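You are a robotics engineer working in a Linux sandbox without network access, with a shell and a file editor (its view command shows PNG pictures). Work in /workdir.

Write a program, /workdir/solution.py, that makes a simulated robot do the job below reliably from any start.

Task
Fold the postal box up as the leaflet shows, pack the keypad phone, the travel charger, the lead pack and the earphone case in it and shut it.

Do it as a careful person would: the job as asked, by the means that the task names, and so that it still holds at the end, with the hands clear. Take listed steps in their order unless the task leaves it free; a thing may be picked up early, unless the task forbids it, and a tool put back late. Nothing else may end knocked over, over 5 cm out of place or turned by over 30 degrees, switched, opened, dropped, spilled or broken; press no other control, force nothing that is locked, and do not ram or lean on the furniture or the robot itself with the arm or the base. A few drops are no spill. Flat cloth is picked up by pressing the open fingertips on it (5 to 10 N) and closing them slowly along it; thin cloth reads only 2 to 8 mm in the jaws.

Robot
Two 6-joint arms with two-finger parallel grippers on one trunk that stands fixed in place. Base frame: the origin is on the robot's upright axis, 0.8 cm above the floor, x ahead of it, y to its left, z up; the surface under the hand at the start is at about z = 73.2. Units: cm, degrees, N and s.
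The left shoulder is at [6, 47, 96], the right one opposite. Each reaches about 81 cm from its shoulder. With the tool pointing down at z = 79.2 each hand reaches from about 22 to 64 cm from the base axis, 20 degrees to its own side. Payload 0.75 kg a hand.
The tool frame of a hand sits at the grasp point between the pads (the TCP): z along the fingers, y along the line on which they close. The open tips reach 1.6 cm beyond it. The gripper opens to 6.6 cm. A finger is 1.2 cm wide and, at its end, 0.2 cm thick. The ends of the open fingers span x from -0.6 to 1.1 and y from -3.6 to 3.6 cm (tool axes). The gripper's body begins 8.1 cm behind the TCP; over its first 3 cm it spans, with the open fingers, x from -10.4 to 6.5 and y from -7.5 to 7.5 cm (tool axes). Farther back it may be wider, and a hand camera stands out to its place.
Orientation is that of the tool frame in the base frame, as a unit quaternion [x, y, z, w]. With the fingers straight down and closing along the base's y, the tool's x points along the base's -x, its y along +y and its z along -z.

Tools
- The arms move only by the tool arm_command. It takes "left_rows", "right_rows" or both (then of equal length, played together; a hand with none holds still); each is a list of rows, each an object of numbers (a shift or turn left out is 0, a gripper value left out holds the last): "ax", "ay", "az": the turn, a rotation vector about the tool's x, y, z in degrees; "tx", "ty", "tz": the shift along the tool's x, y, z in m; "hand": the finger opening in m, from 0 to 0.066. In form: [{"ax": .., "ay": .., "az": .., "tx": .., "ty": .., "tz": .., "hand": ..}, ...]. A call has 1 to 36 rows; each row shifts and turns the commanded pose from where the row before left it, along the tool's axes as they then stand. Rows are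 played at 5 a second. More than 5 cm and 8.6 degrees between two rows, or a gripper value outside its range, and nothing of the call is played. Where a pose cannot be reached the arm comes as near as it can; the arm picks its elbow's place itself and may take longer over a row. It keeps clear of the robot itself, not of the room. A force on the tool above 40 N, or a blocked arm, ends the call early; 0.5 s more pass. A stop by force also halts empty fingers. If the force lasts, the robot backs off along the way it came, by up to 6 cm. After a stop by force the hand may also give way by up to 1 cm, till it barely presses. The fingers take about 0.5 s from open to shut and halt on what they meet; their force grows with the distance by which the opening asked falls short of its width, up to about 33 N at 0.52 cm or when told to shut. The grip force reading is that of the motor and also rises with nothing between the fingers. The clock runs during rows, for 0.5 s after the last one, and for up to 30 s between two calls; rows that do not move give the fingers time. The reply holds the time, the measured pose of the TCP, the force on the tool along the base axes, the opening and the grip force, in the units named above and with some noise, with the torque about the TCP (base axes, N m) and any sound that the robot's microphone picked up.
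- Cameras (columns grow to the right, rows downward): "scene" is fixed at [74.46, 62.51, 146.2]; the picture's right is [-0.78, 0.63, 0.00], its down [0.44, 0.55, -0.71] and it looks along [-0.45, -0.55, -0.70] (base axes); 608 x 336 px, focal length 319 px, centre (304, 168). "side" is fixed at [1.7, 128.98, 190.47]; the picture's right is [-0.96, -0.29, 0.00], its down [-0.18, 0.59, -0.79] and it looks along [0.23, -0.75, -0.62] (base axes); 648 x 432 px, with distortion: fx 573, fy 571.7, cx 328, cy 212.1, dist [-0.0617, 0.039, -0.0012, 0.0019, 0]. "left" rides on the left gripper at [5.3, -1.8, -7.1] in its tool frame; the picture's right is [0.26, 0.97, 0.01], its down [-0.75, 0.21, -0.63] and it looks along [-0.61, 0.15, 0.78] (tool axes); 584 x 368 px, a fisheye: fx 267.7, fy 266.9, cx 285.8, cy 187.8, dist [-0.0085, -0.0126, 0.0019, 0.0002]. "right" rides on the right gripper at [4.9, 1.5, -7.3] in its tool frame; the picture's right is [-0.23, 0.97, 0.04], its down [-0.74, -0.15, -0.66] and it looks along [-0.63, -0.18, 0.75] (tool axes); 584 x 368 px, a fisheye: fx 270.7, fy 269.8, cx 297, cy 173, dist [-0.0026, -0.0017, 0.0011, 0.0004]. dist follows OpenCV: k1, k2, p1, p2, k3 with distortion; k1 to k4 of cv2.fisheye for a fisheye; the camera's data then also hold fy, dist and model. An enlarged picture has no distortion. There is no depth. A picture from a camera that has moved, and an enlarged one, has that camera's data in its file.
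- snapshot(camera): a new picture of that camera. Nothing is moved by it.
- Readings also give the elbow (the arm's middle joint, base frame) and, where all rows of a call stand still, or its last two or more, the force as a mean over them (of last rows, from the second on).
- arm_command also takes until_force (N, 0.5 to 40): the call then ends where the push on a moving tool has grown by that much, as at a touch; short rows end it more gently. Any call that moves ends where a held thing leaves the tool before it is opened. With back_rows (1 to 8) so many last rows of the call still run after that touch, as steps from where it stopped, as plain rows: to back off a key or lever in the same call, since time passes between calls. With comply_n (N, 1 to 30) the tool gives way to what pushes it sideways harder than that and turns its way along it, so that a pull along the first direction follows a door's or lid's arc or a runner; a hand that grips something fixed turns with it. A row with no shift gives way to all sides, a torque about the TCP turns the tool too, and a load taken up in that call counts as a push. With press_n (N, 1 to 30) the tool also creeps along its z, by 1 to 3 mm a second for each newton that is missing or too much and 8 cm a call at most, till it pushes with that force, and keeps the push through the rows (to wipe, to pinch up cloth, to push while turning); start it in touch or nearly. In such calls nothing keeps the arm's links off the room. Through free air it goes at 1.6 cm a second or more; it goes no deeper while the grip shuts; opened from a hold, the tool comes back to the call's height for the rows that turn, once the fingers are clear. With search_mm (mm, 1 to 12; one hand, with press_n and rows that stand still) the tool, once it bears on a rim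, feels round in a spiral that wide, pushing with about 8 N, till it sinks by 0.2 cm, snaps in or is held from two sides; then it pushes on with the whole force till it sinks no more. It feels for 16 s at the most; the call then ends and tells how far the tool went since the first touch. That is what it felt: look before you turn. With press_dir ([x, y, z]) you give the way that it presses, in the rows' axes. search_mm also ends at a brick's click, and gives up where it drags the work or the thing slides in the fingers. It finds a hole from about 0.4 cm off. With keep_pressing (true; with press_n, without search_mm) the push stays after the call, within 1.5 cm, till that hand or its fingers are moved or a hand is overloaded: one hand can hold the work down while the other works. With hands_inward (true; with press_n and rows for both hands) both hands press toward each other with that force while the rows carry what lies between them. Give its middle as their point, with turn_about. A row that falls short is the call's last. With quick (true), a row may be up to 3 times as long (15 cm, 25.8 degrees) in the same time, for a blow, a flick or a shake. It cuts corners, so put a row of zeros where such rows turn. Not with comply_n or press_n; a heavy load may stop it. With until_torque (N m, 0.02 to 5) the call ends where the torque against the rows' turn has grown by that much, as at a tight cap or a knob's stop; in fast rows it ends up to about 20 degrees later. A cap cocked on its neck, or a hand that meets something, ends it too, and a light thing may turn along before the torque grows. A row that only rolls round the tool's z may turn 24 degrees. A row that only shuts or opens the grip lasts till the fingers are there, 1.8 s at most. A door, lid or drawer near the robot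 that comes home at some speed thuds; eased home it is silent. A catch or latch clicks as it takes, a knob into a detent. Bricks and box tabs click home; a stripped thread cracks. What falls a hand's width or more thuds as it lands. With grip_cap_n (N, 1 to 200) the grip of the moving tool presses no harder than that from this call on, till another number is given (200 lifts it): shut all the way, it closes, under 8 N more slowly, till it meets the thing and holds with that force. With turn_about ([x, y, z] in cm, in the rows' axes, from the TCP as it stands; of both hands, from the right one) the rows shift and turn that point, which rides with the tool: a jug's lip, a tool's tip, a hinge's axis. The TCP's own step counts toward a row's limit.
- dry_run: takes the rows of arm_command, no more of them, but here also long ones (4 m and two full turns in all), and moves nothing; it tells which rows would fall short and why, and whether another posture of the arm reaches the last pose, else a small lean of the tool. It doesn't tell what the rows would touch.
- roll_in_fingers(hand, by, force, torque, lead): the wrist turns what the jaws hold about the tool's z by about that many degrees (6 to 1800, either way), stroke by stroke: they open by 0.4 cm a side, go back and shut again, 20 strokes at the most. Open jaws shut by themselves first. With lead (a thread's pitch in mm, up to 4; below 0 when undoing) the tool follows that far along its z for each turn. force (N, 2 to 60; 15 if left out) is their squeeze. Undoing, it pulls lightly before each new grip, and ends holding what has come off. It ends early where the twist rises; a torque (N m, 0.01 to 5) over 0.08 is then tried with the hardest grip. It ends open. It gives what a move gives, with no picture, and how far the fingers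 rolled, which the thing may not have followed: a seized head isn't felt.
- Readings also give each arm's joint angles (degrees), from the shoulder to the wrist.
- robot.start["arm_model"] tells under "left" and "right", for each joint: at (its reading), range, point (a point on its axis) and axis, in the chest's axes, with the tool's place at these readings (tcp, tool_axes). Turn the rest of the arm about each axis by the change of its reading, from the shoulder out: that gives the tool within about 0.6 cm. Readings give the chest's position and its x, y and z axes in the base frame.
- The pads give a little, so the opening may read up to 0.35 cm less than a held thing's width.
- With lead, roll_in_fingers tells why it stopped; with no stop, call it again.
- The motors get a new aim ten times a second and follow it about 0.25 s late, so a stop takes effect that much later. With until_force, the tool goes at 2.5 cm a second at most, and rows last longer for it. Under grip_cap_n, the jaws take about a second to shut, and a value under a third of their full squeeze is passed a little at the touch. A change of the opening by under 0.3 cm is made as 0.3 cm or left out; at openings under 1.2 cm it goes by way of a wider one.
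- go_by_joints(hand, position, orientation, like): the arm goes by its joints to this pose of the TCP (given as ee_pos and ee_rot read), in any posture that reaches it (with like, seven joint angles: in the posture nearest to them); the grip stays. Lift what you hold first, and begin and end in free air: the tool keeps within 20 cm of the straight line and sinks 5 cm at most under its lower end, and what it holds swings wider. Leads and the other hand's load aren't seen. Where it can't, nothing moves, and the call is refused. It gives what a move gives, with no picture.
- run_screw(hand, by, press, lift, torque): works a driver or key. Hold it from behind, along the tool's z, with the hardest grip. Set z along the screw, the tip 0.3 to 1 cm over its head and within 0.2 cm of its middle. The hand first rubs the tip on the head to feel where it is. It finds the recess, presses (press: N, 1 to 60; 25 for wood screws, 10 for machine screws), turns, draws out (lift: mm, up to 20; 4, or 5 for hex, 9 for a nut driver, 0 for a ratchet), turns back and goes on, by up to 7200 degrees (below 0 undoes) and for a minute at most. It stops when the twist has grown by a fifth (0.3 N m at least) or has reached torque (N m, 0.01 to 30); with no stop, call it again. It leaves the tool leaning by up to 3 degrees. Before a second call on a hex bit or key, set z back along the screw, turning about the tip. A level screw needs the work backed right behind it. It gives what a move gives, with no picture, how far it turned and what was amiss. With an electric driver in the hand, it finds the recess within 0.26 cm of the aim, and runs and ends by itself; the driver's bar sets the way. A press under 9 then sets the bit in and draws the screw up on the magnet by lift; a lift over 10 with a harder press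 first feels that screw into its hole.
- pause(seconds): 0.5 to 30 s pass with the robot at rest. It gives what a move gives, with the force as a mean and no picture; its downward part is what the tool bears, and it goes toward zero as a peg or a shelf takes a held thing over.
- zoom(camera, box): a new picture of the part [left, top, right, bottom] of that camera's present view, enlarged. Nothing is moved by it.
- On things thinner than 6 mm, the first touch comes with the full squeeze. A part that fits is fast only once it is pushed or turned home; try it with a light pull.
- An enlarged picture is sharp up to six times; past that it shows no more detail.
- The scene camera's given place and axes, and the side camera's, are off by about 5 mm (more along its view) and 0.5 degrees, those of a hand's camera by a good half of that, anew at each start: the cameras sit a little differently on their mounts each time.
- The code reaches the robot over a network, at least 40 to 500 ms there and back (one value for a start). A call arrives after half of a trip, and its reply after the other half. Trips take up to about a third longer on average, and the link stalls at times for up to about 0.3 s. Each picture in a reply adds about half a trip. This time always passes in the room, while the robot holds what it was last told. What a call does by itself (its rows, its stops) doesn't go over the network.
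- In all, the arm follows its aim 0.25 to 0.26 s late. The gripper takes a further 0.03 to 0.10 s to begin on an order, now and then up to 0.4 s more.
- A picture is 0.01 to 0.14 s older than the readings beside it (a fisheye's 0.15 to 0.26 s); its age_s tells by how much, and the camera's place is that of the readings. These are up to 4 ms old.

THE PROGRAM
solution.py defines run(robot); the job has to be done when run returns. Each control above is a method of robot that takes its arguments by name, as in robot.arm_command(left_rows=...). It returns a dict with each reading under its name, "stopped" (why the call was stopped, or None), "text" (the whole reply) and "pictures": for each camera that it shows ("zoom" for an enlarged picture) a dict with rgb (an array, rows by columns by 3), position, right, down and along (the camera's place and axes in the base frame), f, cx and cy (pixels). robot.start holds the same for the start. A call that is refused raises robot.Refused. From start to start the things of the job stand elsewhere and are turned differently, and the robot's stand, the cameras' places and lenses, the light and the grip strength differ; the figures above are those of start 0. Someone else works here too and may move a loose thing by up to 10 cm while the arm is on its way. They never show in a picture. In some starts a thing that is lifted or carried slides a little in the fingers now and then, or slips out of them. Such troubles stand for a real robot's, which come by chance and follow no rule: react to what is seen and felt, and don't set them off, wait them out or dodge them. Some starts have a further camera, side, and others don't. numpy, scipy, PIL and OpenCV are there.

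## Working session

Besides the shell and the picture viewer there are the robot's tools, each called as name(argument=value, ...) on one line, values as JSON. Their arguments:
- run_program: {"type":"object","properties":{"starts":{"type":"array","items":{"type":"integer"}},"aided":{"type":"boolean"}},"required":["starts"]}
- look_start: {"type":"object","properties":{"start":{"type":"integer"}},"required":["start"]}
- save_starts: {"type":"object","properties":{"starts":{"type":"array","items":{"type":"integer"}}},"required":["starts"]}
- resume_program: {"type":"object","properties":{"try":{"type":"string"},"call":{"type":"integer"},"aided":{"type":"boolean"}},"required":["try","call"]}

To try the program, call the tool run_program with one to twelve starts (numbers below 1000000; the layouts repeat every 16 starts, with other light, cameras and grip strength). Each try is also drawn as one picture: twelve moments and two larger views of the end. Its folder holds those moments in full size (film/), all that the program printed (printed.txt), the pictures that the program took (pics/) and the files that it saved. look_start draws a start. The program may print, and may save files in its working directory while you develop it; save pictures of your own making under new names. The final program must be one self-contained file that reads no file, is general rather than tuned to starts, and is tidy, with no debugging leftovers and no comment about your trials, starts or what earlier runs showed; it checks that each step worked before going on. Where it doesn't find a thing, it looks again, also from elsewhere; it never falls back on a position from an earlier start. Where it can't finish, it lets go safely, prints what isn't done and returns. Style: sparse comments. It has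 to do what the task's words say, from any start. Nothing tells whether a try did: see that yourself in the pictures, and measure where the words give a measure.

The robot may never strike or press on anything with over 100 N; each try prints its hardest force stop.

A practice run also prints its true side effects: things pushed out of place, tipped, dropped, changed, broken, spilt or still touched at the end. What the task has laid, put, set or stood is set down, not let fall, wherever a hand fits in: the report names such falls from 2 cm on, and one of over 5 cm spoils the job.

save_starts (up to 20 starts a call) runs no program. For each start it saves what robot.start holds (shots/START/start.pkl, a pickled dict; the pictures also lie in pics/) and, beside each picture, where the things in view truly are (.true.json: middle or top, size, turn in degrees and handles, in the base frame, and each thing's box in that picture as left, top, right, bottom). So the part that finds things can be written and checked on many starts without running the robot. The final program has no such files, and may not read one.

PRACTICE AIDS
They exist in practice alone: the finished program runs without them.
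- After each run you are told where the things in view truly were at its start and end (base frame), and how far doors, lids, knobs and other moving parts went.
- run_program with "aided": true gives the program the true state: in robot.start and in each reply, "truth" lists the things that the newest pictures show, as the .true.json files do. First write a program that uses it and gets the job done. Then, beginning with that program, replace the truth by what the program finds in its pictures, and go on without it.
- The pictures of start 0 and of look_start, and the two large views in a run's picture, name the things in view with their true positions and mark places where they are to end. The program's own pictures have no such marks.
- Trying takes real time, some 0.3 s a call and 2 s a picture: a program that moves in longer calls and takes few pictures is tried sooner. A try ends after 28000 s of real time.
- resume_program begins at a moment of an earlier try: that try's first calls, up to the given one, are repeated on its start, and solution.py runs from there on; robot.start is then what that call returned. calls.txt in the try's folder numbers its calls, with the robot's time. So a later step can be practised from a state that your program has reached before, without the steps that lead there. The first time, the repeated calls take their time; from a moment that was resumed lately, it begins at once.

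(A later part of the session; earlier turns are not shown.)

```bash
cd /workdir && cat src/e_rig.py src/f_sight.py src/h_plan.py src/h_watch.py
```

```text
PLATFORM = prism(rectangle(-40, 17, -90, 90), 77.5, 83.3)


class Rig:
    """Both arms, what stands around them, and the moves that they can make."""

    def __init__(self, robot):
        self.robot = robot
        self.arms = [Arm(robot.start, side) for side in SIDES]
        self.reply = robot.start
        self.random = np.random.default_rng(1)
        self.box = None
        self.table = 74.0
        self.top = rectangle(30, 60, -50, 50)
        self.fixtures = []
        self.items, self.packed = {}, set()
        self.heard = ''

    def other(self, arm):
        return self.arms[1 - self.arms.index(arm)]

    def send(self, tracks, rest=0, **options):
        """Plays each arm's list of (joints, push, opening)."""
        orders = {arm: [arm.order(*step) for step in track + track[-1:] * rest] for arm, track in tracks.items()}
        while any(orders.values()):
            orders = {arm: arm.divided(order) for arm, order in orders.items()}
            count = min(max(map(len, orders.values())), 36)
            self.reply = self.robot.arm_command(**{arm.side + '_rows': arm.rows(order, count) for arm, order in orders.items()},
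                                                **options)
            lines, stop = self.reply['text'].split('\n'), self.reply['stopped']
            self.heard += ''.join(line for line in lines if 'click' in line)
            for arm in self.arms:
                arm.read(self.reply)
            if stop and 'left the tool' in stop and not any(arm.load for arm in self.arms):
                # A wall that folds away from a finger counts as lost, too.
                count = int(re.search(r'\d+|$', stop)[0] or count)
                for arm in self.arms:
                    orders[arm], arm.command = orders.get(arm, [])[count:] or [(arm.command, arm.asked)], arm.reading
                continue
            for arm in self.arms:
                arm.adrift |= any('short by' in line and line.startswith(arm.side) for line in lines)
                if stop:
                    arm.restart()
            if stop:
                raise Failed(stop)
            orders = {arm: order[count:] for arm, order in orders.items()}

    def track(self, arm, poses, push=None, opening=None, step=1.5, angle=5.0):
        """Straight pieces through the poses; push and opening are one value or one for each pose."""
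        poses = np.reshape(poses, (-1, 4, 4))
        pushes = np.broadcast_to(arm.push if push is None else push, (len(poses), 6))
        openings = np.broadcast_to(opening, len(poses))
        here, load, track = arm.goal, arm.push, []
        for there, new, width in zip(poses, pushes, openings):
            far, wide = gap(here, there)
            count = int(max(far / step, wide / angle, np.abs(arm.give(arm.aim, new - load)[0]).max() / 1.5)) + 1
            for t in np.arange(1, count + 1) / count:
                track.append((arm.joints(blend(here, there, t)), load + t * (new - load), width))
            here, load = there, new
        return track

    def move(self, arm, poses, push=None, opening=None, step=1.5, angle=5.0, **options):
        self.send({arm: self.track(arm, poses, push, opening, step, angle)}, **options)

    def jaws(self, arm, opening, rest=1, **options):
        self.send({arm: [(arm.aim, arm.push, opening)]}, rest, **options)

    def settle(self, arm, within=0.12, tries=2):
        for _ in range(tries):
            far, wide = gap(arm.pose, arm.goal)
            if far < within and wide < 4 * within:
                break
            arm.bias = arm.bias + 0.8 * np.clip(arm.aim - arm.q, -1.5, 1.5)
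            self.send({arm: [(arm.aim, arm.push, None)]})

    def things(self, but=None):
        return [item.solid for item in self.items.values() if item is not but]

    def hand_cost(self, arm, T, opening, panels, frame=np.eye(4), room=-0.15, but=None):
        """How far a hand's pose is from easy reach and free room; the fingers may come within room."""
        q = arm.joints(T)
        shape = np.vstack(fingers(opening) + HOUSINGS)
        margin = np.clip(room + 0.2 * (-0.5 - shape[:, 2]), room, max(room, 1.0))
        pts = apply(T, shape)
        low = pts[..., 2].reshape(-1, len(shape)).min(0) < self.table + 13
        cost = arm.awkward(q) + short_of(pts[..., 2] - self.table, margin).max(-1)
        cost += short_of(distance([PLATFORM], pts[..., low, :]), 1.8).max(-1, initial=0)
        cost += short_of(distance(self.things(but), pts[..., low, :]), 0.6).max(-1, initial=0)
        cost += short_of(distance(self.fixtures, pts), 1.8).max(-1)
        cost += 2 * short_of(distance(panels, apply(inv(frame) @ T, shape)), margin).max(-1)
        return cost, q

    @staticmethod
    def crowding(first, second):
        apart = norm(first[0][..., :, None, :] - second[0][..., None, :, :]) - first[1][:, None] - second[1]
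        return short_of(apart, 2.0).max((-1, -2))

    def search(self, cost_of, ranges, rounds=22, size=48):
        """The cheapest values by differential evolution; a range is (low, liked, high) or a pair of choices."""
        low, liked, high = (np.array([r[i] for r in ranges.values()], float) for i in (0, -2, -1))
        free = np.array([len(r) == 3 for r in ranges.values()])
        draw = self.random

        def rated(batch):
            batch = np.where(free, np.clip(batch, low, high), np.where(abs(batch - low) < abs(batch - high), low, high))
            fault = cost_of(SimpleNamespace(**dict(zip(ranges, batch.T))))
            return np.c_[fault + 0.5 * (free * ((batch - liked) / (high - low)) ** 2).sum(1), fault, batch]

        anywhere = draw.uniform(low, high, (4 * size, len(low)))
        kept = rated(np.where(free, liked + (anywhere - liked) * draw.uniform(0.2, 1, (4 * size, 1)), anywhere))
        kept = kept[np.argsort(kept[:, 0])[:size]]
        for _ in range(rounds):
            own = kept[:, 2:]
            good, first, second = (own[draw.integers(0, count, size)] for count in (size // 6, size, size))
            mixed = own + draw.uniform(0.4, 0.9, (size, 1)) * (good - own + first - second)
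            tried = rated(np.where(draw.random(own.shape) < 0.8, mixed, own))
            kept = np.where(tried[:, :1] < kept[:, :1], tried, kept)
            kept = kept[np.argsort(kept[:, 0])]
        return SimpleNamespace(**dict(zip(ranges, kept[0, 2:])), fault=kept[0, 1], score=kept[0, 0])

    def route_cost(self, arm, corners, opening, but):
        t = np.linspace(0, 1, 13)[1:, None]
        q = np.concatenate([a[..., None, :] * (1 - t) + b[..., None, :] * t for a, b in zip(corners, corners[1:])], -2)
        panels = self.box.solids(None, self.box.place) if self.box else []
        other = self.other(arm)
        cost = self.hand_cost(arm, arm.true_pose(q), opening, panels, room=1.5, but=but)[0] - arm.awkward(q)
        cost = cost + self.crowding(arm.balls(q, opening), other.balls(other.aim, other.opening))
        return cost.sum(-1)

    def route(self, arm, goal, opening, but):
        fault = self.route_cost(arm, [arm.aim, goal], opening, but)
        if fault < 0.05:
            return [goal], 0
        T = arm.true_pose(arm.aim + self.random.uniform(0, 1, (40, 1)) * (goal - arm.aim))
        via = arm.joints(pose(p=self.random.uniform((-10, -12, 0), (8, 12, 18), (40, 3))) @ T)
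        faults = self.route_cost(arm, np.broadcast_arrays(arm.aim, via, goal), opening, but) + 100 * arm.awkward(via)
        best = np.argmin(faults + 0.002 * (norm(via - arm.aim) + norm(via - goal)))
        return ([via[best], goal], faults[best]) if faults[best] < fault else ([goal], fault)

    def realign(self, arm):
        """After a row that fell short, the commanded pose is known again only when it has been set anew."""
        arm.adrift = False
        with suppress(self.robot.Refused):
            arm.read(self.robot.go_by_joints(hand=arm.side, position=arm.reading[:3, 3].tolist(),
                                             orientation=Rotation.from_matrix(arm.reading[:3, :3]).as_quat().tolist()))
            arm.restart()

    def travel(self, arm, T, opening=None, but=None, pace=1.0, rest=0):
        """Goes through free air to a pose."""
        if arm.adrift:
            self.realign(arm)
        goal, width = arm.joints(T), arm.opening if opening is None else opening
        corners, fault = self.route(arm, goal, width, but)
        other = self.other(arm)
        if fault > 0.05 and not other.engaged and gap(other.goal, self.home(other))[0] > 2 and gap(T, self.home(arm))[0] > 2:
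            self.park(other)
            corners, fault = self.route(arm, goal, width, but)
        track = []
        for a, b in zip([arm.aim] + corners, corners):
            poses = arm.kin.forward(np.linspace(a, b, 9))
            far, wide = np.max([gap(A, B) for A, B in zip(poses, poses[1:])], 0) * 8
            count = int(max(far / 4.0, wide / 7.5, np.abs(b - a).max() / 10) / pace) + 2
            steps = np.minimum(np.minimum(np.arange(count), np.arange(count)[::-1]) + 1, 2)
            track += [(a + (b - a) * t, np.zeros(6), opening) for t in np.cumsum(steps) / steps.sum()]
        self.send({arm: track}, rest)

    def home(self, arm):
        return pose(rot(Z, -30 * arm.sign) @ DOWN, (32, 36 * arm.sign, 95))

    def park(self, arm):
        self.travel(arm, self.home(arm), WIDE, rest=1)


CARD_TINT = np.array([1.19, 1.0, 0.7])


class Stand:
    """A camera that is fixed in the room."""

    SPREAD = np.array([0.5, 0.5, 1.0, 0.009, 0.009, 0.009])

    def __init__(self, start, side):
        self.side, self.view = side, View(start['pictures'][side])
        self.errors, self.gains = np.zeros(6), np.ones(3)

    def camera_pose(self, q, errors):
        return self.view.T @ twist(errors)


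class Sight(View):
    """A picture, with where the arms were in it."""

    def __init__(self, pic, camera, arms):
        super().__init__(pic)
        self.camera, self.q = camera, None
        self.open = np.zeros((self.h, self.w), np.float32)
        self.open[3:-3, 3:-3] = 1
        balls = [np.c_[arm.balls(arm.q, arm.opening)][-13 * (arm is camera):] for arm in arms]
        self.balls = np.vstack(balls) + (0, 0, 0, 0.6)
        if camera in arms:
            self.q = camera.kin.inverse(self.T @ inv(camera.camera))
            cv2.circle(self.open, (self.w // 2, self.h // 2), int(0.485 * self.w) + 100, 0, 200)
            for finger in fingers(camera.opening):
                outline = cv2.convexHull(np.int32(self.pixels(finger, camera.camera @ twist(camera.errors[12:]))))
                cv2.fillConvexPoly(self.open, outline, 0)
                cv2.polylines(self.open, [outline], True, 0, 24)
        self.develop()

    def develop(self):
        self.T = self.camera.camera_pose(self.q, self.camera.errors)
        self.colour = cv2.GaussianBlur(np.float32(self.rgb * self.camera.gains), (0, 0), 0.7)
        red, green, blue = cv2.split(cv2.GaussianBlur(self.colour, (0, 0), 1.0))
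        self.card = np.clip(20 * (red - blue) / (red + green + blue + 30) - 1.1, 0, 1) * (red < 1.7 * green) * (red > green)
        self.tone = self.colour[..., 0] - 0.5 * self.colour[..., 2]
        self.pale = np.float32(self.colour.min(2) > min(20 + 1.7 * np.percentile(green[self.open > 0], 15), 150)) * (1 - self.card)

    def softened(self, mask, size, at):
        return cv2.GaussianBlur(mask * self.open, (0, 0), size * self.f[0] / norm(self.T[:3, 3] - at))

    def sees(self, pts, solids):
        eye = self.T[:3, 3]
        rays, far = unit(pts - eye), norm(pts - eye)
        centres = self.balls[:, :3] - eye
        along = np.clip(rays @ centres.T, 0, far[:, None])
        behind_arm = (norm(centres) ** 2 - along * (2 * rays @ centres.T - along) < self.balls[:, 3] ** 2).any(1)
        return (sample(self.open, self.pixels(pts)) > 0.99) & ~behind_arm & ~blocked(solids, eye, rays, far - 0.45)

    def edges(self, box, others, reach, bent=None, chosen=slice(None)):
        """Seeks the card's outline and its dark cut edges within reach of where they should be."""
        index = np.arange(len(EDGES.panel))[chosen]
        frames, eye = (box.place @ stacked(box.panels(bent)))[EDGES.panel[index]], self.T[:3, 3]
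        pts, normal, fluted = carried(frames, EDGES.point[index]), frames[:, :3, 2], EDGES.fluted[index]
        way = carried(frames, EDGES.point[index] + EDGES.way[index]) - pts
        ray, out = unit(pts - eye), np.cross(way, normal)
        across = unit(np.cross(way, ray))
        face, band = -(ray * normal).sum(1), -(ray * out).sum(1)
        across *= np.where((across * out).sum(1) < 0, -1, 1)[:, None]
        lift = HALF * np.sign(face) * np.where(band < 0, 1, fluted - 1.0)
        scale, slabs = self.f[0] / norm(pts - eye), box.solids(bent, box.place)
        beyond = pts + across * np.maximum(0.45, 3.5 / scale)[:, None]
        outline = ~blocked(slabs, eye, unit(beyond - eye), 999)
        width = 2 * HALF * abs((across * normal).sum(1)) * scale * (band > 0)
        due = (outline | fluted & (width > 0.8)) & self.sees(pts + normal * HALF * np.sign(face)[:, None], slabs + others)
        if not due.any():
            return None
        index, lift, pts, normal, way, across, scale, outline, width = (
            a[due] for a in (index, lift, pts, normal, way, across, scale, outline, width))
        pts = pts + normal * lift[:, None]
        px = self.pixels(pts)
        tangent, outward = self.pixels(pts + 0.2 * way) - px, unit(self.pixels(pts + 0.1 * across) - px)[:, None]
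        steps = np.linspace(-1, 1, 31)
        span = np.maximum(reach * scale, 2.5)[:, None, None] * outward
        line, side = px[:, None] + span * steps[:, None], (1.5 + width / 2)[:, None, None] * outward
        inner, middle, outer = (sum(sample(self.tone, line + k * side + t * tangent[:, None]) for t in (-1, 0, 1)) for k in (-1, 0, 1))
        within, without = (sample(self.card, line + k * (side + 2 * outward)) for k in (-1, 1))
        strength = np.where(outline[:, None], abs(inner - outer), 2 * (np.minimum(inner, outer) - middle)) / (inner.max(1)[:, None] + 30)
        rows, peaks = np.arange(len(px)), (strength >= np.roll(strength, 1, 1)) & (strength > np.roll(strength, -1, 1))
        merit = strength * peaks * within * np.where(outline[:, None], 1 - 0.7 * without, without) * (1 - 0.5 * steps ** 2)
        best = merit[:, 1:-1].argmax(1) + 1
        before, top, after = (strength[rows, best + k] for k in (-1, 0, 1))
        step = steps[best] + np.clip((after - before) / np.maximum(2 * top - before - after, 1e-6), -1, 1) / 30
        spot = px + span[:, 0] * step[:, None]
        plane = unit(np.cross(self.rays(spot, np.eye(4)), self.rays(spot + unit(tangent), np.eye(4))))
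        return SimpleNamespace(sight=self, panel=EDGES.panel[index], point=EDGES.point[index] + lift[:, None] * Z, plane=plane,
                               found=merit[rows, best] > 0.14, blur=np.hypot(0.6 / scale, 0.03 + reach / 8), px=px, spot=spot)

    def spot(self, name, level, top, solids):
        """Whole patches of a thing's colour and size, each with a weight."""
        size, marks = ITEMS[name]
        eye, found = self.T[:3, 3], []
        px = np.argwhere(marks(*cv2.split(self.colour), self.pale) & (self.open > 0))[:, ::-1]
        pts = self.on_plane(np.vstack([px, (0, 0)]), level)
        for hull in clumps(pts[outside_by(top, pts) < 1, :2], 0.5):
            raised = np.float32(hull + (eye[:2] - hull) * 0.85 * size[2] / (eye[2] - level))
            area, foot = cv2.intersectConvexConvex(hull, raised) if len(hull) > 3 else (0, None)
            if area > 0.5 * size[0] * size[1]:
                place, length, width = enclosing(foot, level)
                misfit = max(abs(length / size[0] - 1), abs(width / size[1] - 1))
                around = vec(*(hull + 0.3 * unit(hull - hull.mean(0))).T, level + 0.8)
                if misfit < 0.27 and area > 0.7 * length * width and self.sees(around, solids).all():
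                    weight = self.f[0] * (eye[2] - level) ** 4 / norm(eye - place[:3, 3]) ** 5 / max(misfit, 0.15)
                    found.append((weight, Item(name, place, (length, width, size[2]))))
        return found


class Planner(Rig):
    """Chooses the hands' stances for a move, and the place where the box has to lie for it."""

    def grasp_cost(self, arm, item, T, place):
        return self.hand_cost(arm, T, WIDE, self.box.solids(), place, but=item)[0]

    def move_cost(self, move, worker, p, place):
        holder, last = self.other(worker), None
        cost = self.grasp_cost(worker, move.item, move.item.place @ move.grip(p), place) if move.item else 0
        for stage in move.stages(p):
            panels = self.box.solids(stage.bent, stage.lift)
            more, q = self.hand_cost(worker, place @ stage.pose, stage.opening, panels, place, but=move.item)
            more += 0.15 * short_of(4.5, worker.give(q, wrench(place[..., :3, :3] @ stage.push))[1])
            balls = worker.balls(q, stage.opening)
            more += short_of(distance(panels, apply(inv(place), balls[0][..., -14:, :])), 5.5).max(-1)
            more += short_of(distance(self.fixtures + [PLATFORM], apply(place @ stage.lift, self.box.corners(stage.bent))), 1.0).max(-1)
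            if stage.point is not None:
                tip = carried(place, stage.point)
                more += short_of(-outside_by(self.top, tip), 1.5) * (tip[..., 2] < self.table + 0.3)
            if move.hold:
                T = stage.lift @ move.hold.pose(p, *stage.held)
                held, held_q = self.hand_cost(holder, place @ T, 0, panels, place)
                sunk = holder.kin.forward(held_q + holder.give(held_q, wrench(-0.8 * move.hold.force * Z))[0])
                more += held + short_of(distance([PLATFORM], apply(sunk, np.vstack(HOUSINGS))), 2.5).max(-1)
                more += 0.01 * short_of(15, abs(np.cross((stage.pose - T)[..., :3, 3], stage.push)[..., 2]))
                more += 0.5 * self.crowding(balls, holder.balls(held_q, 0))
                q = np.concatenate([q, held_q], -1)
            cost, last = np.maximum(cost, more) + 0.1 * more + (0 if last is None else 0.1 * short_of(100, np.abs(q - last).max(-1))), q
        return cost

    def place_cost(self, place, items):
        """The box should lie on the table, and rather not where a thing is."""
        feet = apply(place, block((-SIDE_X, SIDE_X), (-WALL_Y, FLAP_Y if self.box.angles['back'] < 15 else WALL_Y), [0]))
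        cost = short_of(-outside_by(self.top, feet), 2.0).max(-1)
        for item in items:
            cost = cost + 0.04 * short_of(distance([item.solid], apply(place, self.box.points())).min(-1), 3).clip(0, 3)
        return cost

    def stance(self, move):
        options = []
        for arm in self.arms:
            best = self.search(lambda p: self.move_cost(move, arm, p, self.box.place),
                               {**move.ranges, **(move.hold.ranges if move.hold else {})})
            best.arm = arm
            options.append(best)
        return min(options, key=lambda best: best.score)

    def place_for(self, move):
        here = self.box.place

        def place(p):
            return shift(p.dx, p.dy) @ here @ shift(y=8) @ turn(Z, p.yaw) @ shift(y=-8)

        ranges = dict(dx=(-20, 0, 20), dy=(-35, 0, 35), yaw=(-70, 0, 70), **move.ranges, **(move.hold.ranges if move.hold else {}))
        items, self.items = self.items, {}
        lying = [item for name, item in items.items() if name not in self.packed]
        options = [self.search(lambda p: self.move_cost(move, arm, p, place(p)) + self.place_cost(place(p), lying), ranges, 30)
                   for arm in self.arms]
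        best, self.items = min(options, key=lambda best: best.score), items
        return place(best), best


class Watcher(Planner):
    """Finds the box in the pictures and keeps track of it."""

    JITTER = np.repeat((0.04, 0.0008), 3)

    def __init__(self, robot):
        super().__init__(robot)
        self.stands = [Stand(robot.start, name) for name in robot.start['pictures'] if name not in SIDES]

    def snap(self, camera):
        return Sight(self.robot.snapshot(camera=camera.side)['pictures'][camera.side], camera, self.arms)

    def enlarge(self, stand, pts):
        view = stand.view
        px = view.pixels(pts, stand.camera_pose(None, stand.errors))
        low = np.clip(px.min(0) - 10, 0, (view.w - 60, view.h - 40))
        high = np.clip(px.max(0) + 10, low + (60, 40), (view.w, view.h))
        reply = self.robot.zoom(camera=stand.side, box=[int(v) for v in (*low, *high)])
        return Sight(reply['pictures']['zoom'], stand, self.arms)

    def matches(self, sights, reach, *more):
        others = [PLATFORM] + self.fixtures + self.things()
        return [match for match in (sight.edges(self.box, others, reach, *more) for sight in sights) if match]

    def guesses(self, sights, far, yaws):
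        """For each range of turns, the place where the box covers the most card."""
        start, pts = self.box.place, carried(stacked(self.box.panels())[FACES.panel], FACES.point)
        masks, middle = [sight.softened(sight.card, 0.6, start[:3, 3]) for sight in sights], shift(*pts.mean(0)[:2])

        def place(p):
            return shift(p.dx, p.dy) @ start @ middle @ turn(Z, p.yaw) @ inv(middle)

        def cost(p):
            return -100 * sum(sample(mask, sight.pixels(apply(place(p), pts))).mean(1) for sight, mask in zip(sights, masks))

        return [place(self.search(cost, dict(dx=(-far, 0, far), dy=(-far, 0, far), yaw=yaw), 18, 30)) for yaw in yaws]

    def fit(self, sights, spreads, reaches, chosen=slice(None)):
        """Adjusts the box's place, creases and cameras, each within its spread, till the edges lie on those seen."""
        box = self.box
        spreads = {**spreads, **dict.fromkeys(sights, self.JITTER)}
        state = {'place': np.r_[box.place[:3, 3], heading(box.place)], **box.angles, **dict.fromkeys(sights, np.zeros(6)),
                 **{camera: camera.errors for camera in self.arms + self.stands}}
        ends = np.cumsum([np.size(spread) for spread in spreads.values()])
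        slots = {key: np.arange(end - np.size(spread), end).reshape(np.shape(spread)) for (key, spread), end in zip(spreads.items(), ends)}
        x = np.zeros(ends[-1])
        for camera in set(self.arms + self.stands) & set(spreads):
            x[slots[camera]], state[camera] = camera.errors / spreads[camera], 0

        def value(key, x):
            return state[key] + x[..., slots[key]] * spreads[key] if key in slots else state[key]

        def place(x):
            return pose(rot(Z, value('place', x)[..., 3]), value('place', x)[..., :3])

        def misses(match, x):
            sight = match.sight
            eye = sight.camera.camera_pose(sight.q, value(sight.camera, x)) @ twist(value(sight, x))
            frames = (inv(eye) @ place(x))[..., None, :, :] @ stacked(panel_poses({name: value(name, x) for name in PANELS}))
            return (carried(frames[:, match.panel], match.point) * match.plane).sum(-1) * match.found / match.blur

        for reach in reaches:
            parts = []
            for match in self.matches(sights, reach, None, chosen):
                used = np.hstack([slots[key] for key in ('place', *PANELS, match.sight, match.sight.camera) if key in slots])
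                miss = misses(match, np.vstack([x, x + 0.002 * np.eye(len(x))[used]]))
                parts.append((used, x[used], miss[0], (miss[1:] - miss[0]) / 0.002))
            for loose in (4, 2, 1, 1):
                known, pull = np.eye(len(x)), x.copy()
                for used, then, miss, slope in parts:
                    miss = miss + (x[used] - then) @ slope
                    weighted = slope * 0.3 / (1 + (miss / loose / 2) ** 2) ** 2
                    known[np.ix_(used, used)] += weighted @ slope.T
                    pull[used] += weighted @ miss
                x = x - np.linalg.solve(known, pull)
            box.place = place(x)
            box.angles = {name: float(value(name, x)) for name in PANELS}
            for sight in sights:
                sight.camera.errors = value(sight.camera, x)
                sight.T = sight.camera.camera_pose(sight.q, sight.camera.errors) @ twist(value(sight, x))
        doubt = np.sqrt(np.diag(np.linalg.inv(known)))
        return {key: doubt[slot] * spreads[key] for key, slot in slots.items()}

    def agreement(self, sights, chosen=slice(None)):
        return np.concatenate([np.zeros(10)] + [match.found for match in self.matches(sights, 0.25, None, chosen)]).mean()

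    def follow(self, sights, chosen):
        """Finds the box's place by the chosen edges, also where it has been moved."""
        def attempt(place):
            self.box.place = place
            self.fit(sights, {'place': np.array([2, 2, 0.001, 5])}, (1.6, 1.6, 1, 0.6, 0.4), chosen)
            return self.agreement(sights, chosen), self.box.place

        tried = [attempt(self.box.place)]
        if tried[0][0] < 0.55:
            tried += [attempt(place) for place in self.guesses(sights, 12, [(yaw - 12, yaw, yaw + 12) for yaw in (-24, 0, 24)])]
        self.box.place = max(tried, key=lambda entry: entry[0] + 0.08 * (entry is tried[0]))[1]

    def scan(self, sights, loose):
        """Tries the loose creases through their ranges."""
        def bent(angles):
            return {name: angle for group, angle in zip(loose, angles) for name in group.names}

        def merit(angles, reach):
            return sum((match.found - 0.4).sum() for match in self.matches(sights, reach, bent(angles)))

        reach = 0.9 if 'lid' in loose[-1].names else 0.4
        rough = sorted(product(*(np.arange(group.low, group.high + 1, 7.0) for group in loose)), key=lambda angles: -merit(angles, reach))
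        fine = [np.add(near, step) for near in rough[:4] for step in product((-2.3, 0, 2.3), repeat=len(loose))]
        self.box.angles.update(bent(max(fine, key=lambda angles: merit(angles, 0.3))))

    def measure(self, sights, loose):
        """Brings the box up to date; tells whether the loose panels were seen well."""
        names = {name for group in loose for name in group.names}
        moved = np.array([bool(lineage(name) & names) for name in PANELS])[EDGES.panel]
        self.follow(sights, ~moved)
        if loose:
            self.scan(sights, loose)
        spreads = {name: 8.0 if name in names else 4.0 for name, angle in self.box.angles.items() if name in names or angle}
        doubt = self.fit(sights, {'place': np.array([1, 1, 0.001, 3]), **spreads}, (0.5, 0.35, 0.25))
        return not loose or doubt[loose[0].names[0]] < 2.5 and self.agreement(sights, moved) > 0.5
```

```bash
cd /workdir && cat src/g_moves.py src/h_y_handle.py
```

```text
# One moment of a move, in the box's frame: the working hand, the creases as bent then, the push that it takes.
Stage = namedtuple('Stage', 'pose opening bent push point way lift held', defaults=(None, np.zeros(3), None, np.zeros(3), np.eye(4), ()))
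Loose = namedtuple('Loose', 'names low high')
CREASE_STIFFNESS = 0.009
SPIN = (0, 180)


def hand(frame, pitch, spin=0):
    """The tool with its fingertips about a frame's origin, closing along its y and tilted about that line."""
    return frame @ shift(z=0.5 * abs(sin(pitch))) @ turn(Y, pitch) @ pose(DOWN) @ turn(Z, spin) @ shift(-0.28, 0, -TIP_Z)


def set_after(bend):
    return 0.6 * max(bend - 15, 0)


def bend_for(set_angle):
    return 15 + set_angle / 0.6


def spring(box, name, angle):
    return CREASE_STIFFNESS * WIDTH[name] * max(angle - max(box.angles[name], set_after(angle)), 0)


class Press:
    """Shut fingers that hold a flat panel on the table."""

    def __init__(self, xs, ys, force=30):
        self.ranges = dict(hold_x=xs, hold_y=ys, hold_turn=(-270, 0, 270), hold_lean=(-35, 0, 35), hold_pitch=(-40, 0, 40))
        self.force = force

    @staticmethod
    def pose(p):
        return hand(shift(p.hold_x, p.hold_y, HALF) @ turn(Z, p.hold_turn) @ turn(X, p.hold_lean), p.hold_pitch)


class Move:
    """A way of working: what the other hand holds, what it takes up, and the creases that it leaves in doubt."""

    hold = item = None
    loose = ()


class Sweep(Move):
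    """A fingertip takes a flat panel up by its cut edge, gets under it and carries it round its crease."""

    def __init__(self, box, name, hold, to, top=31, thrust=None):
        self.box, self.name, self.hold, self.to, self.top = box, name, hold, to, top
        self.thrust = thrust or 2.2 * WIDTH[name] / LENGTH[name]
        self.last, self.first_lean, self.upright, self.narrow = name, -4, 110, 3.0
        ears = [ear for ear in PANELS if PANELS[ear][0] == name and box.angles[ear] < 20]
        self.loose = [Loose([name], 0, 112)] + [Loose(ears, -49, 0)] * bool(ears)
        self.ranges = dict(along=(-3.2, 0, 3.2), pitch=(-35, 0, 35), lean=(-36, -30, -20), last_lean=(-25, -8, -2), spin=SPIN)

    def bent(self, angle):
        return {self.name: angle}

    def edge(self, bent=None):
        """The cut edge in the crease's frame, and the slope of the panel that it belongs to."""
        T = inv(self.box.crease(self.name)) @ self.box.crease(self.last, bent)
        T = T @ turn(X, {**self.box.angles, **(bent or {})}[self.last])
        return apply(T, (0, LENGTH[self.last], -HALF)), (np.degrees(np.arctan2(T[2, 1], T[1, 1])) + 45) % 360 - 45

    def stage(self, p, bent, lean, thrust=0, lift=0, depth=0, opening=WIDE, inner=False):
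        """The edge lies on a finger, depth from its tip; on a panel steeper than the finger, the tip pushes."""
        crease, (edge, angle) = self.box.crease(self.name), self.edge(bent)
        slope, panel = np.maximum(angle, (114 if inner else 84) + lean), crease[:3, :3] @ rot(X, angle)
        tip = edge + vec(p.along, -depth * cos(slope), -depth * sin(slope))
        tip[..., 2] = np.maximum(tip[..., 2], -HALF - 0.17 * sin(lean))
        frame = crease @ pose(p=tip) @ turn(X, lean) @ shift(y=opening / 2 if inner else -opening / 2)
        return Stage(hand(frame, p.pitch, p.spin), opening, bent, panel @ (0, -thrust, lift), apply(crease, tip), panel[:, 2])

    def flat(self):
        return self.edge()[0][2] < 0.4

    def beside(self, p):
        stage = self.stage(p, {}, self.first_lean) if self.flat() else self.swung(p, self.edge()[1])
        return Stage(pose(p=0.7 * self.box.crease(self.name)[:3, 1] + 0.4 * Z) @ stage.pose, stage.opening)

    def lifted(self, p, angle, thrust):
        return self.stage(p, self.bent(angle), p.lean + 0.7 * max(angle - 30, 0), thrust, min(angle / 12, 1) * 0.55 * self.thrust, 0.1)

    def swung(self, p, angle):
        edge, rest = self.edge()
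        depth = np.interp(angle, (rest + 25, rest + 55), (min(edge[2] + HALF, 1.2), 1.2)) + np.interp(angle, (70, 110), (0, 0.5))
        bent, lean = self.bent(angle), p.lean + (p.last_lean - p.lean) * min(angle / self.upright, 1)
        lift = spring(self.box, self.last, bent[self.last]) / (LENGTH[self.last] - np.interp(angle, (60, 80), (0, depth)))
        return self.stage(p, bent, lean, np.interp(angle, (15, 45), (0.25 * self.thrust, 0)), lift, depth,
                          np.interp(angle, (90, 130), (WIDE, self.narrow)))

    def stroke(self, p):
        rest = self.edge()[1]
        return [self.swung(p, angle) for angle in np.r_[rest, np.linspace(rest, self.to, int((self.to - rest) / 5) + 2)]]

    def stages(self, p):
        return [self.beside(p)] + [self.stage(p, {}, p.lean, self.thrust)] * int(self.flat()) + [
            self.swung(p, angle) for angle in np.linspace(self.edge()[1], self.to, 4)[1:]]


class Hem(Sweep):
    """The inner wall is pushed over while the front wall stays down, so that they stay square to each other."""

    CREASES = ('front', 'rim', 'inner')
    PATH = [(9, 9, 8), (12, 14, 11), (10, 25, 12), (9, 45, 13), (8, 85, 12), (8, 150, 8)]

    def __init__(self, box, hold, to):
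        super().__init__(box, 'front', hold, to, 59, 4.0)
        self.last, self.upright = 'inner', 70
        self.loose = [Loose(['front'], 0, 42), Loose(['rim'], 0, 105)]
        self.ranges['last_lean'] = (-3, 2, 6)

    def bent(self, angle):
        """The three creases' shares of the inner wall's slope."""
        rest = [self.box.angles[name] for name in self.CREASES]
        path = np.maximum([rest] + self.PATH, rest)
        return {name: np.interp(angle, path.sum(1), column) for name, column in zip(self.CREASES, path.T)}


class Roll(Sweep):
    """One finger raises the front wall and backs it while the other turns the inner wall down inside."""

    # The inner fingertip's distance from the wall and its height, the lean, two creases, the push inward and down.
    PATH = [(3.1, 6.1, -35, 70, 0, 3, 0), (3.1, 5.0, -24, 88, 3, 1, 3), (3.1, 3.8, -8, 92, 25, 0, 6),
            (3.1, 1.9, 8, 92, 55, 0, 5), (3.0, 0.15, 16, 92, 58, 0, 4), (0.84, 0.35, 16, 80, 100, -2, 0)]

    def __init__(self, box, hold):
        super().__init__(box, 'front', hold, 89, thrust=7.0)
        self.first_lean, self.upright, self.narrow = -26, 85, WIDE
        self.loose = [Loose(['front'], 0, 98), Loose(['inner'], -14, 105)]
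        self.ranges.update(lean=(-40, -34, -28), last_lean=(-42, -37, -34))

    def rolled(self, p, t):
        inside, height, lean, rim, inner, inward, down = (np.interp(t, range(len(self.PATH)), row) for row in zip(*self.PATH))
        crease, tip = self.box.crease('front'), vec(p.along, -inside, height)
        opening = max((inside + 0.2) / cos(lean), (inside + 0.2) * cos(lean) + (5 - height) * sin(lean - 6))
        return Stage(hand(crease @ pose(p=tip) @ turn(X, lean) @ shift(y=opening / 2), p.pitch, p.spin), opening,
                     {'front': 90, 'rim': rim, 'inner': inner}, crease[:3, :3] @ (0, -inward, -down), apply(crease, tip),
                     -Z if t <= 4 else -crease[:3, 1])

    def stroke(self, p):
        return super().stroke(p) + [self.stage(p, self.bent(self.to), p.last_lean, 0, 4, 1.2, opening) for opening in (5.9, 5.2, 4.5)]

    def stages(self, p):
        return super().stages(p) + [self.rolled(p, 4)]


class Lid(Sweep):
    """The lid raises the back wall, and then comes over the tray."""

    def __init__(self, box, hold, to):
        super().__init__(box, 'back', hold, to, 45, 3.5)
        self.last, self.first_lean = 'lid', -38
        self.loose = [Loose(['back'], 0, 98), Loose(['lid'], -7, 98)]
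        self.ranges.update(lean=(-50, -44, -38), last_lean=(-48, -40, -20))

    def bent(self, angle):
        lid = max(angle - 90, self.box.angles['lid'])
        return {'back': angle - lid, 'lid': lid}

    def swung(self, p, angle):
        lean = p.lean + (p.last_lean - p.lean) * np.interp(angle, (90, 180), (0, 1))
        depth = min(np.interp(angle, (60, 135, 160), (2.2, 4, 7)), 1.2 * self.edge(self.bent(angle))[0][2])
        return self.stage(p, self.bent(angle), lean, 0, 0.8, depth)


class Guide:
    """Shut fingers that come in from the front."""

    ranges = dict(hold_way=(-45, 0, 45), hold_turn=(-270, 0, 270), hold_lean=(38, 45, 52))
    force = 3

    @staticmethod
    def pose(p, y=-9.3, z=3.2):
        return shift(0, y, z) @ turn(Z, p.hold_way) @ turn(X, p.hold_lean) @ hand(turn(Z, p.hold_turn), 0)


class Shut(Lid):
    """One finger brings the lid over while the other comes to back the box, so that the flap can be pushed in."""

    ENTRY = 155

    def __init__(self, box):
        super().__init__(box, Guide, 172)
        self.ranges = dict(along=(-0.3, 0, 0.3), pitch=(-35, 0, 35), lean=(-66, -60, -54), spin=SPIN)

    def swung(self, p, angle):
        reach, lid = np.interp(angle, (75, 125), (12.3, 5.85)), max(angle, self.ENTRY) - 90
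        across, down = reach * sin(lid), reach * cos(lid) + 1.4
        lean = p.lean + (-np.degrees(np.arctan2(down, across)) - p.lean) * np.interp(angle, (90, self.ENTRY), (0, 1))
        opening = min(np.hypot(across, down), np.interp(angle, (90, 140), (0, WIDE)))
        return self.stage(p, self.bent(angle), lean, 0, 8 / reach, LENGTH['lid'] - reach, opening, True)

    def stages(self, p):
        return super().stages(p) + [self.swung(p, self.ENTRY)._replace(held=(-12, 10))]

    def on_flap(self, p, lid, flap, off=0):
        T = self.box.crease('flap', {'back': 90, 'lid': lid}) @ turn(X, flap)
        point = apply(T, (0, 2.3, -0.3 - off))
        push = T[:3, 2] * (off == 0) * (spring(self.box, 'flap', flap) + 2) / 2.3
        return Stage(Guide.pose(p, *point[1:]), 0, {'lid': lid, 'flap': flap}, push, point, T[:3, 2])

    def pressed(self, p, angle, force):
        return self.stage(p, self.bent(angle), -34, 0, force, LENGTH['lid'] - 5.85, 6.2, True)

    @staticmethod
    def on_rim(p):
        return Stage(Guide.pose(p, -8.3, 5), 0, push=-3 * Z, point=vec(0, -8.3, 5))


class Tuck(Move):
    """A fingertip leads an ear round the end of its wall, low down: pushed higher up, the wall tips and the ear digs in."""

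    ranges = dict(pitch=(14, 25, 42), last_lean=(10, 22, 28), spin=SPIN)

    def __init__(self, box, name, hold, to):
        self.box, self.name, self.hold, self.to = box, name, hold, to
        self.loose = [Loose([name], -49, 119)]

    def stage(self, p, angle):
        _, _, way, outline = PANELS[self.name]
        out, end = np.sign(outline[0, 0]), way[1]
        along, onward = vec(-out * sin(angle), end * cos(angle), 0), -vec(out * cos(angle), end * sin(angle), 0)
        tip = vec(out * SIDE_X, end * EAR_Y, 1.6) + 4.4 * along - (0.2 + 0.45 * abs(sin(angle))) * onward
        opening, lean = np.interp(angle, (60, 130), (5.5, 2.0)), np.interp(angle, (90, 150), (0, 1)) * p.last_lean
        frame = pose(p=tip) @ turn(Z, 90) @ turn(X, -out * lean) @ shift(y=out * opening / 2)
        return Stage(hand(frame, end * p.pitch, p.spin), opening, {self.name: max(angle + 10, self.box.angles[self.name])},
                     onward * spring(self.box, self.name, angle) / 4.4, tip, onward)

    def stroke(self, p, count=16):
        return [self.stage(p, angle) for angle in np.linspace(self.box.angles[self.name] - 30, self.to, count)]

    def stages(self, p):
        return self.stroke(p, 3) + [self.stage(p, 120)]


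class Carry(Move):
    """The box slides to a new place, held by a standing panel."""

    opening = 2.5

    def __init__(self, box, handle, target):
        self.box, self.handle, self.lift = box, handle, inv(box.place) @ target
        span = WIDTH[handle] / 2 - 3.5
        self.ranges = dict(along=(-span, 0, span), pitch=(-45, 0, 45), spin=SPIN)

    def grip(self, p):
        frame = self.box.crease(self.handle) @ turn(X, self.box.angles[self.handle] - 90)
        return hand(frame @ shift(p.along, 0, LENGTH[self.handle] - 2.6), p.pitch, p.spin)

    def stages(self, p, count=4):
        lifts = [blend(np.eye(4), self.lift, t) for t in np.linspace(0, 1, count)]
        return [Stage(lift @ self.grip(p), self.opening, lift=lift) for lift in lifts]


class Drag(Carry):
    """The flat blank slides along under the fingertips of both hands."""

    opening, hold = 0, Press((-9, 0, 9), (-8, -3, 6), 7)

    def __init__(self, box, target):
        super().__init__(box, 'lid', target)
        self.ranges = dict(x=(-9, 0, 9), y=(16, 22, 28), spin=(-270, 0, 270), lean=(-35, 0, 35), pitch=(-40, 0, 40))

    def grip(self, p):
        return hand(shift(p.x, p.y, HALF) @ turn(Z, p.spin) @ turn(X, p.lean), p.pitch)


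class Put(Move):
    """A thing is taken across its width and set down at a place in the box's frame."""

    ranges = dict(along=(-0.7, 0, 0.7), pitch=(-40, 0, 40), spin=SPIN, flip=SPIN)

    def __init__(self, item, slot=None):
        self.item, self.slot = item, slot

    @staticmethod
    def grip(p):
        return hand(shift(p.along, 0, 0.4), p.pitch, p.spin)

    def stages(self, p):
        return [Stage(self.slot @ turn(Z, p.flip) @ self.grip(p), self.item.size[1])]


FREE = np.zeros(6)


class Handler(Surveyor):
    """Brings a hand to its work, and takes the things from one place to another."""

    def hover(self, arm, T, opening):
        self.travel(arm, self.box.place @ T @ shift(z=-7), opening)

    def descend(self, arm, T, short=1.2):
        self.move(arm, self.box.place @ T @ shift(z=-short))
        self.settle(arm)
        self.move(arm, self.box.place @ T, step=short / 3)
        arm.engaged = True

    def withdraw(self, arm, opening=None):
        if not arm.engaged:
            return
        if arm.push.any():
            self.move(arm, arm.goal, FREE)
        if opening is not None:
            self.jaws(arm, opening, grip_cap_n=200)
        self.move(arm, arm.goal @ shift(z=[-1.5, -7]), step=1.6)
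        arm.engaged, arm.bias = False, FREE

    def pick(self, p, item):
        arm, frame = p.arm, inv(self.box.place)
        T = item.place @ Put.grip(p)
        self.travel(arm, T @ shift(3, 0, -11), WIDE, rest=2)
        if self.find_item(item.name, [self.snap(arm)]) and gap(item.place, self.items[item.name].place)[0] > 1.2:
            raise Failed(f'the {item.name} has moved')
        self.move(arm, shift(z=6) @ T)
        self.descend(arm, frame @ shift(z=item.size[2] - 1.3) @ T, 1.8)
        if (arm.pose - arm.goal)[2, 3] > 0.45:
            raise Failed(f'the fingers do not get round the {item.name}')
        self.move(arm, T, step=0.4)
        self.jaws(arm, 0, rest=5, grip_cap_n=9)
        if abs(arm.opening - ITEMS[item.name][0][1]) > 1.2:
            raise Failed(f'the {item.name} is not in the jaws')
        arm.load = self.items[item.name]

    def flight(self, item, target):
        """The thing's places on its way, each just high enough."""
        places = np.array([blend(item.place, target, t) for t in np.linspace(0, 1, 25)])
        card = apply(self.box.place, self.box.points())
        off, tops = outside_by(item.outline(), apply(inv(places), card)), card[:, 2] - self.table
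        heights = np.maximum(np.where(off < 3.5, tops + 1.3, 3.3), np.where(off < 9, tops - 5, 0)).max(1)
        return shift(z=heights) @ places

    def transfer(self, p, item, target):
        arm, grip = p.arm, Put.grip(p)
        self.park(self.other(arm))
        try:
            self.pick(p, item)
            path = self.flight(item, target) @ grip
            ends = arm.joints(path[[0, -1]])
            path[:, :3, :3] = self.unwound(arm, path, ends)
            self.move(arm, shift(z=0.8) @ arm.goal, step=0.4)
            self.move(arm, path, step=1.6, angle=7)
            self.settle(arm)
            if arm.opening < item.size[1] - 2:
                raise Failed(f'the {item.name} has slipped out')
            self.move(arm, shift(z=[2.5, 0.6]) @ target @ grip, step=1)
            self.settle(arm, 0.2, 1)
            self.move(arm, shift(z=-0.1) @ target @ grip, step=0.25)
            self.jaws(arm, arm.opening + 0.7, rest=2)
        finally:
            if arm.load:
                spot = arm.pose @ inv(grip)
                arm.load.place = shift(*spot[:2, 3], self.table) @ turn(Z, heading(spot))
            self.let_go(arm)

    def unwound(self, arm, path, ends):
        """The turns along a path, the long way round where the wrist cannot go the short one."""
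        options = [rot(Z, np.linspace(0, extra, len(path))) @ path[:, :3, :3] for extra in (0, 360, -360)]
        return min(options, key=lambda R: np.abs(np.diff(arm.joints(pose(R, path[:, :3, 3])), axis=0)).sum())

    def let_go(self, arm):
        """Sets down what the hand still holds, and lifts the fingers clear."""
        held, arm.load = arm.load and arm.asked == 0 and arm.opening > 1, None
        if held:
            self.move(arm, shift(z=self.table + 2.2 - arm.goal[2, 3]) @ arm.goal, step=0.5)
        if arm.engaged:
            self.jaws(arm, arm.asked or arm.opening + 1, grip_cap_n=200)
            self.move(arm, shift(z=[2.5, 8]) @ arm.goal, step=1.2)
        arm.engaged, arm.bias = False, FREE

    def set_aside(self, name, taken):
        """Moves a thing away from the points that the work will take up."""
        item, options = self.locate(name), []
        radius, others = item.size[0] / 2, self.things(self.items[name]) + self.fixtures

        def place(p):
            return shift(p.dx, p.dy) @ item.place @ turn(Z, p.yaw)

        def cost(arm, p):
            middle = place(p)[:, :3, 3]
            free = np.minimum(norm(middle[:, None, :2] - taken[:, :2]).min(1) - 2, distance(others, middle))
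            return (short_of(np.minimum(free, -outside_by(self.top, middle)), radius + 3) +
                    sum(self.grasp_cost(arm, item, T @ Put.grip(p), self.box.place) for T in (item.place, place(p))))

        for arm in self.arms:
            options.append(self.search(lambda p: cost(arm, p), dict(dx=(-30, 0, 30), dy=(-40, 0, 40), yaw=(-90, 0, 90), **Put.ranges), 30))
            options[-1].arm = arm
        p = min(options, key=lambda best: best.score)
        if p.fault < 3:
            self.transfer(p, item, place(p))
```

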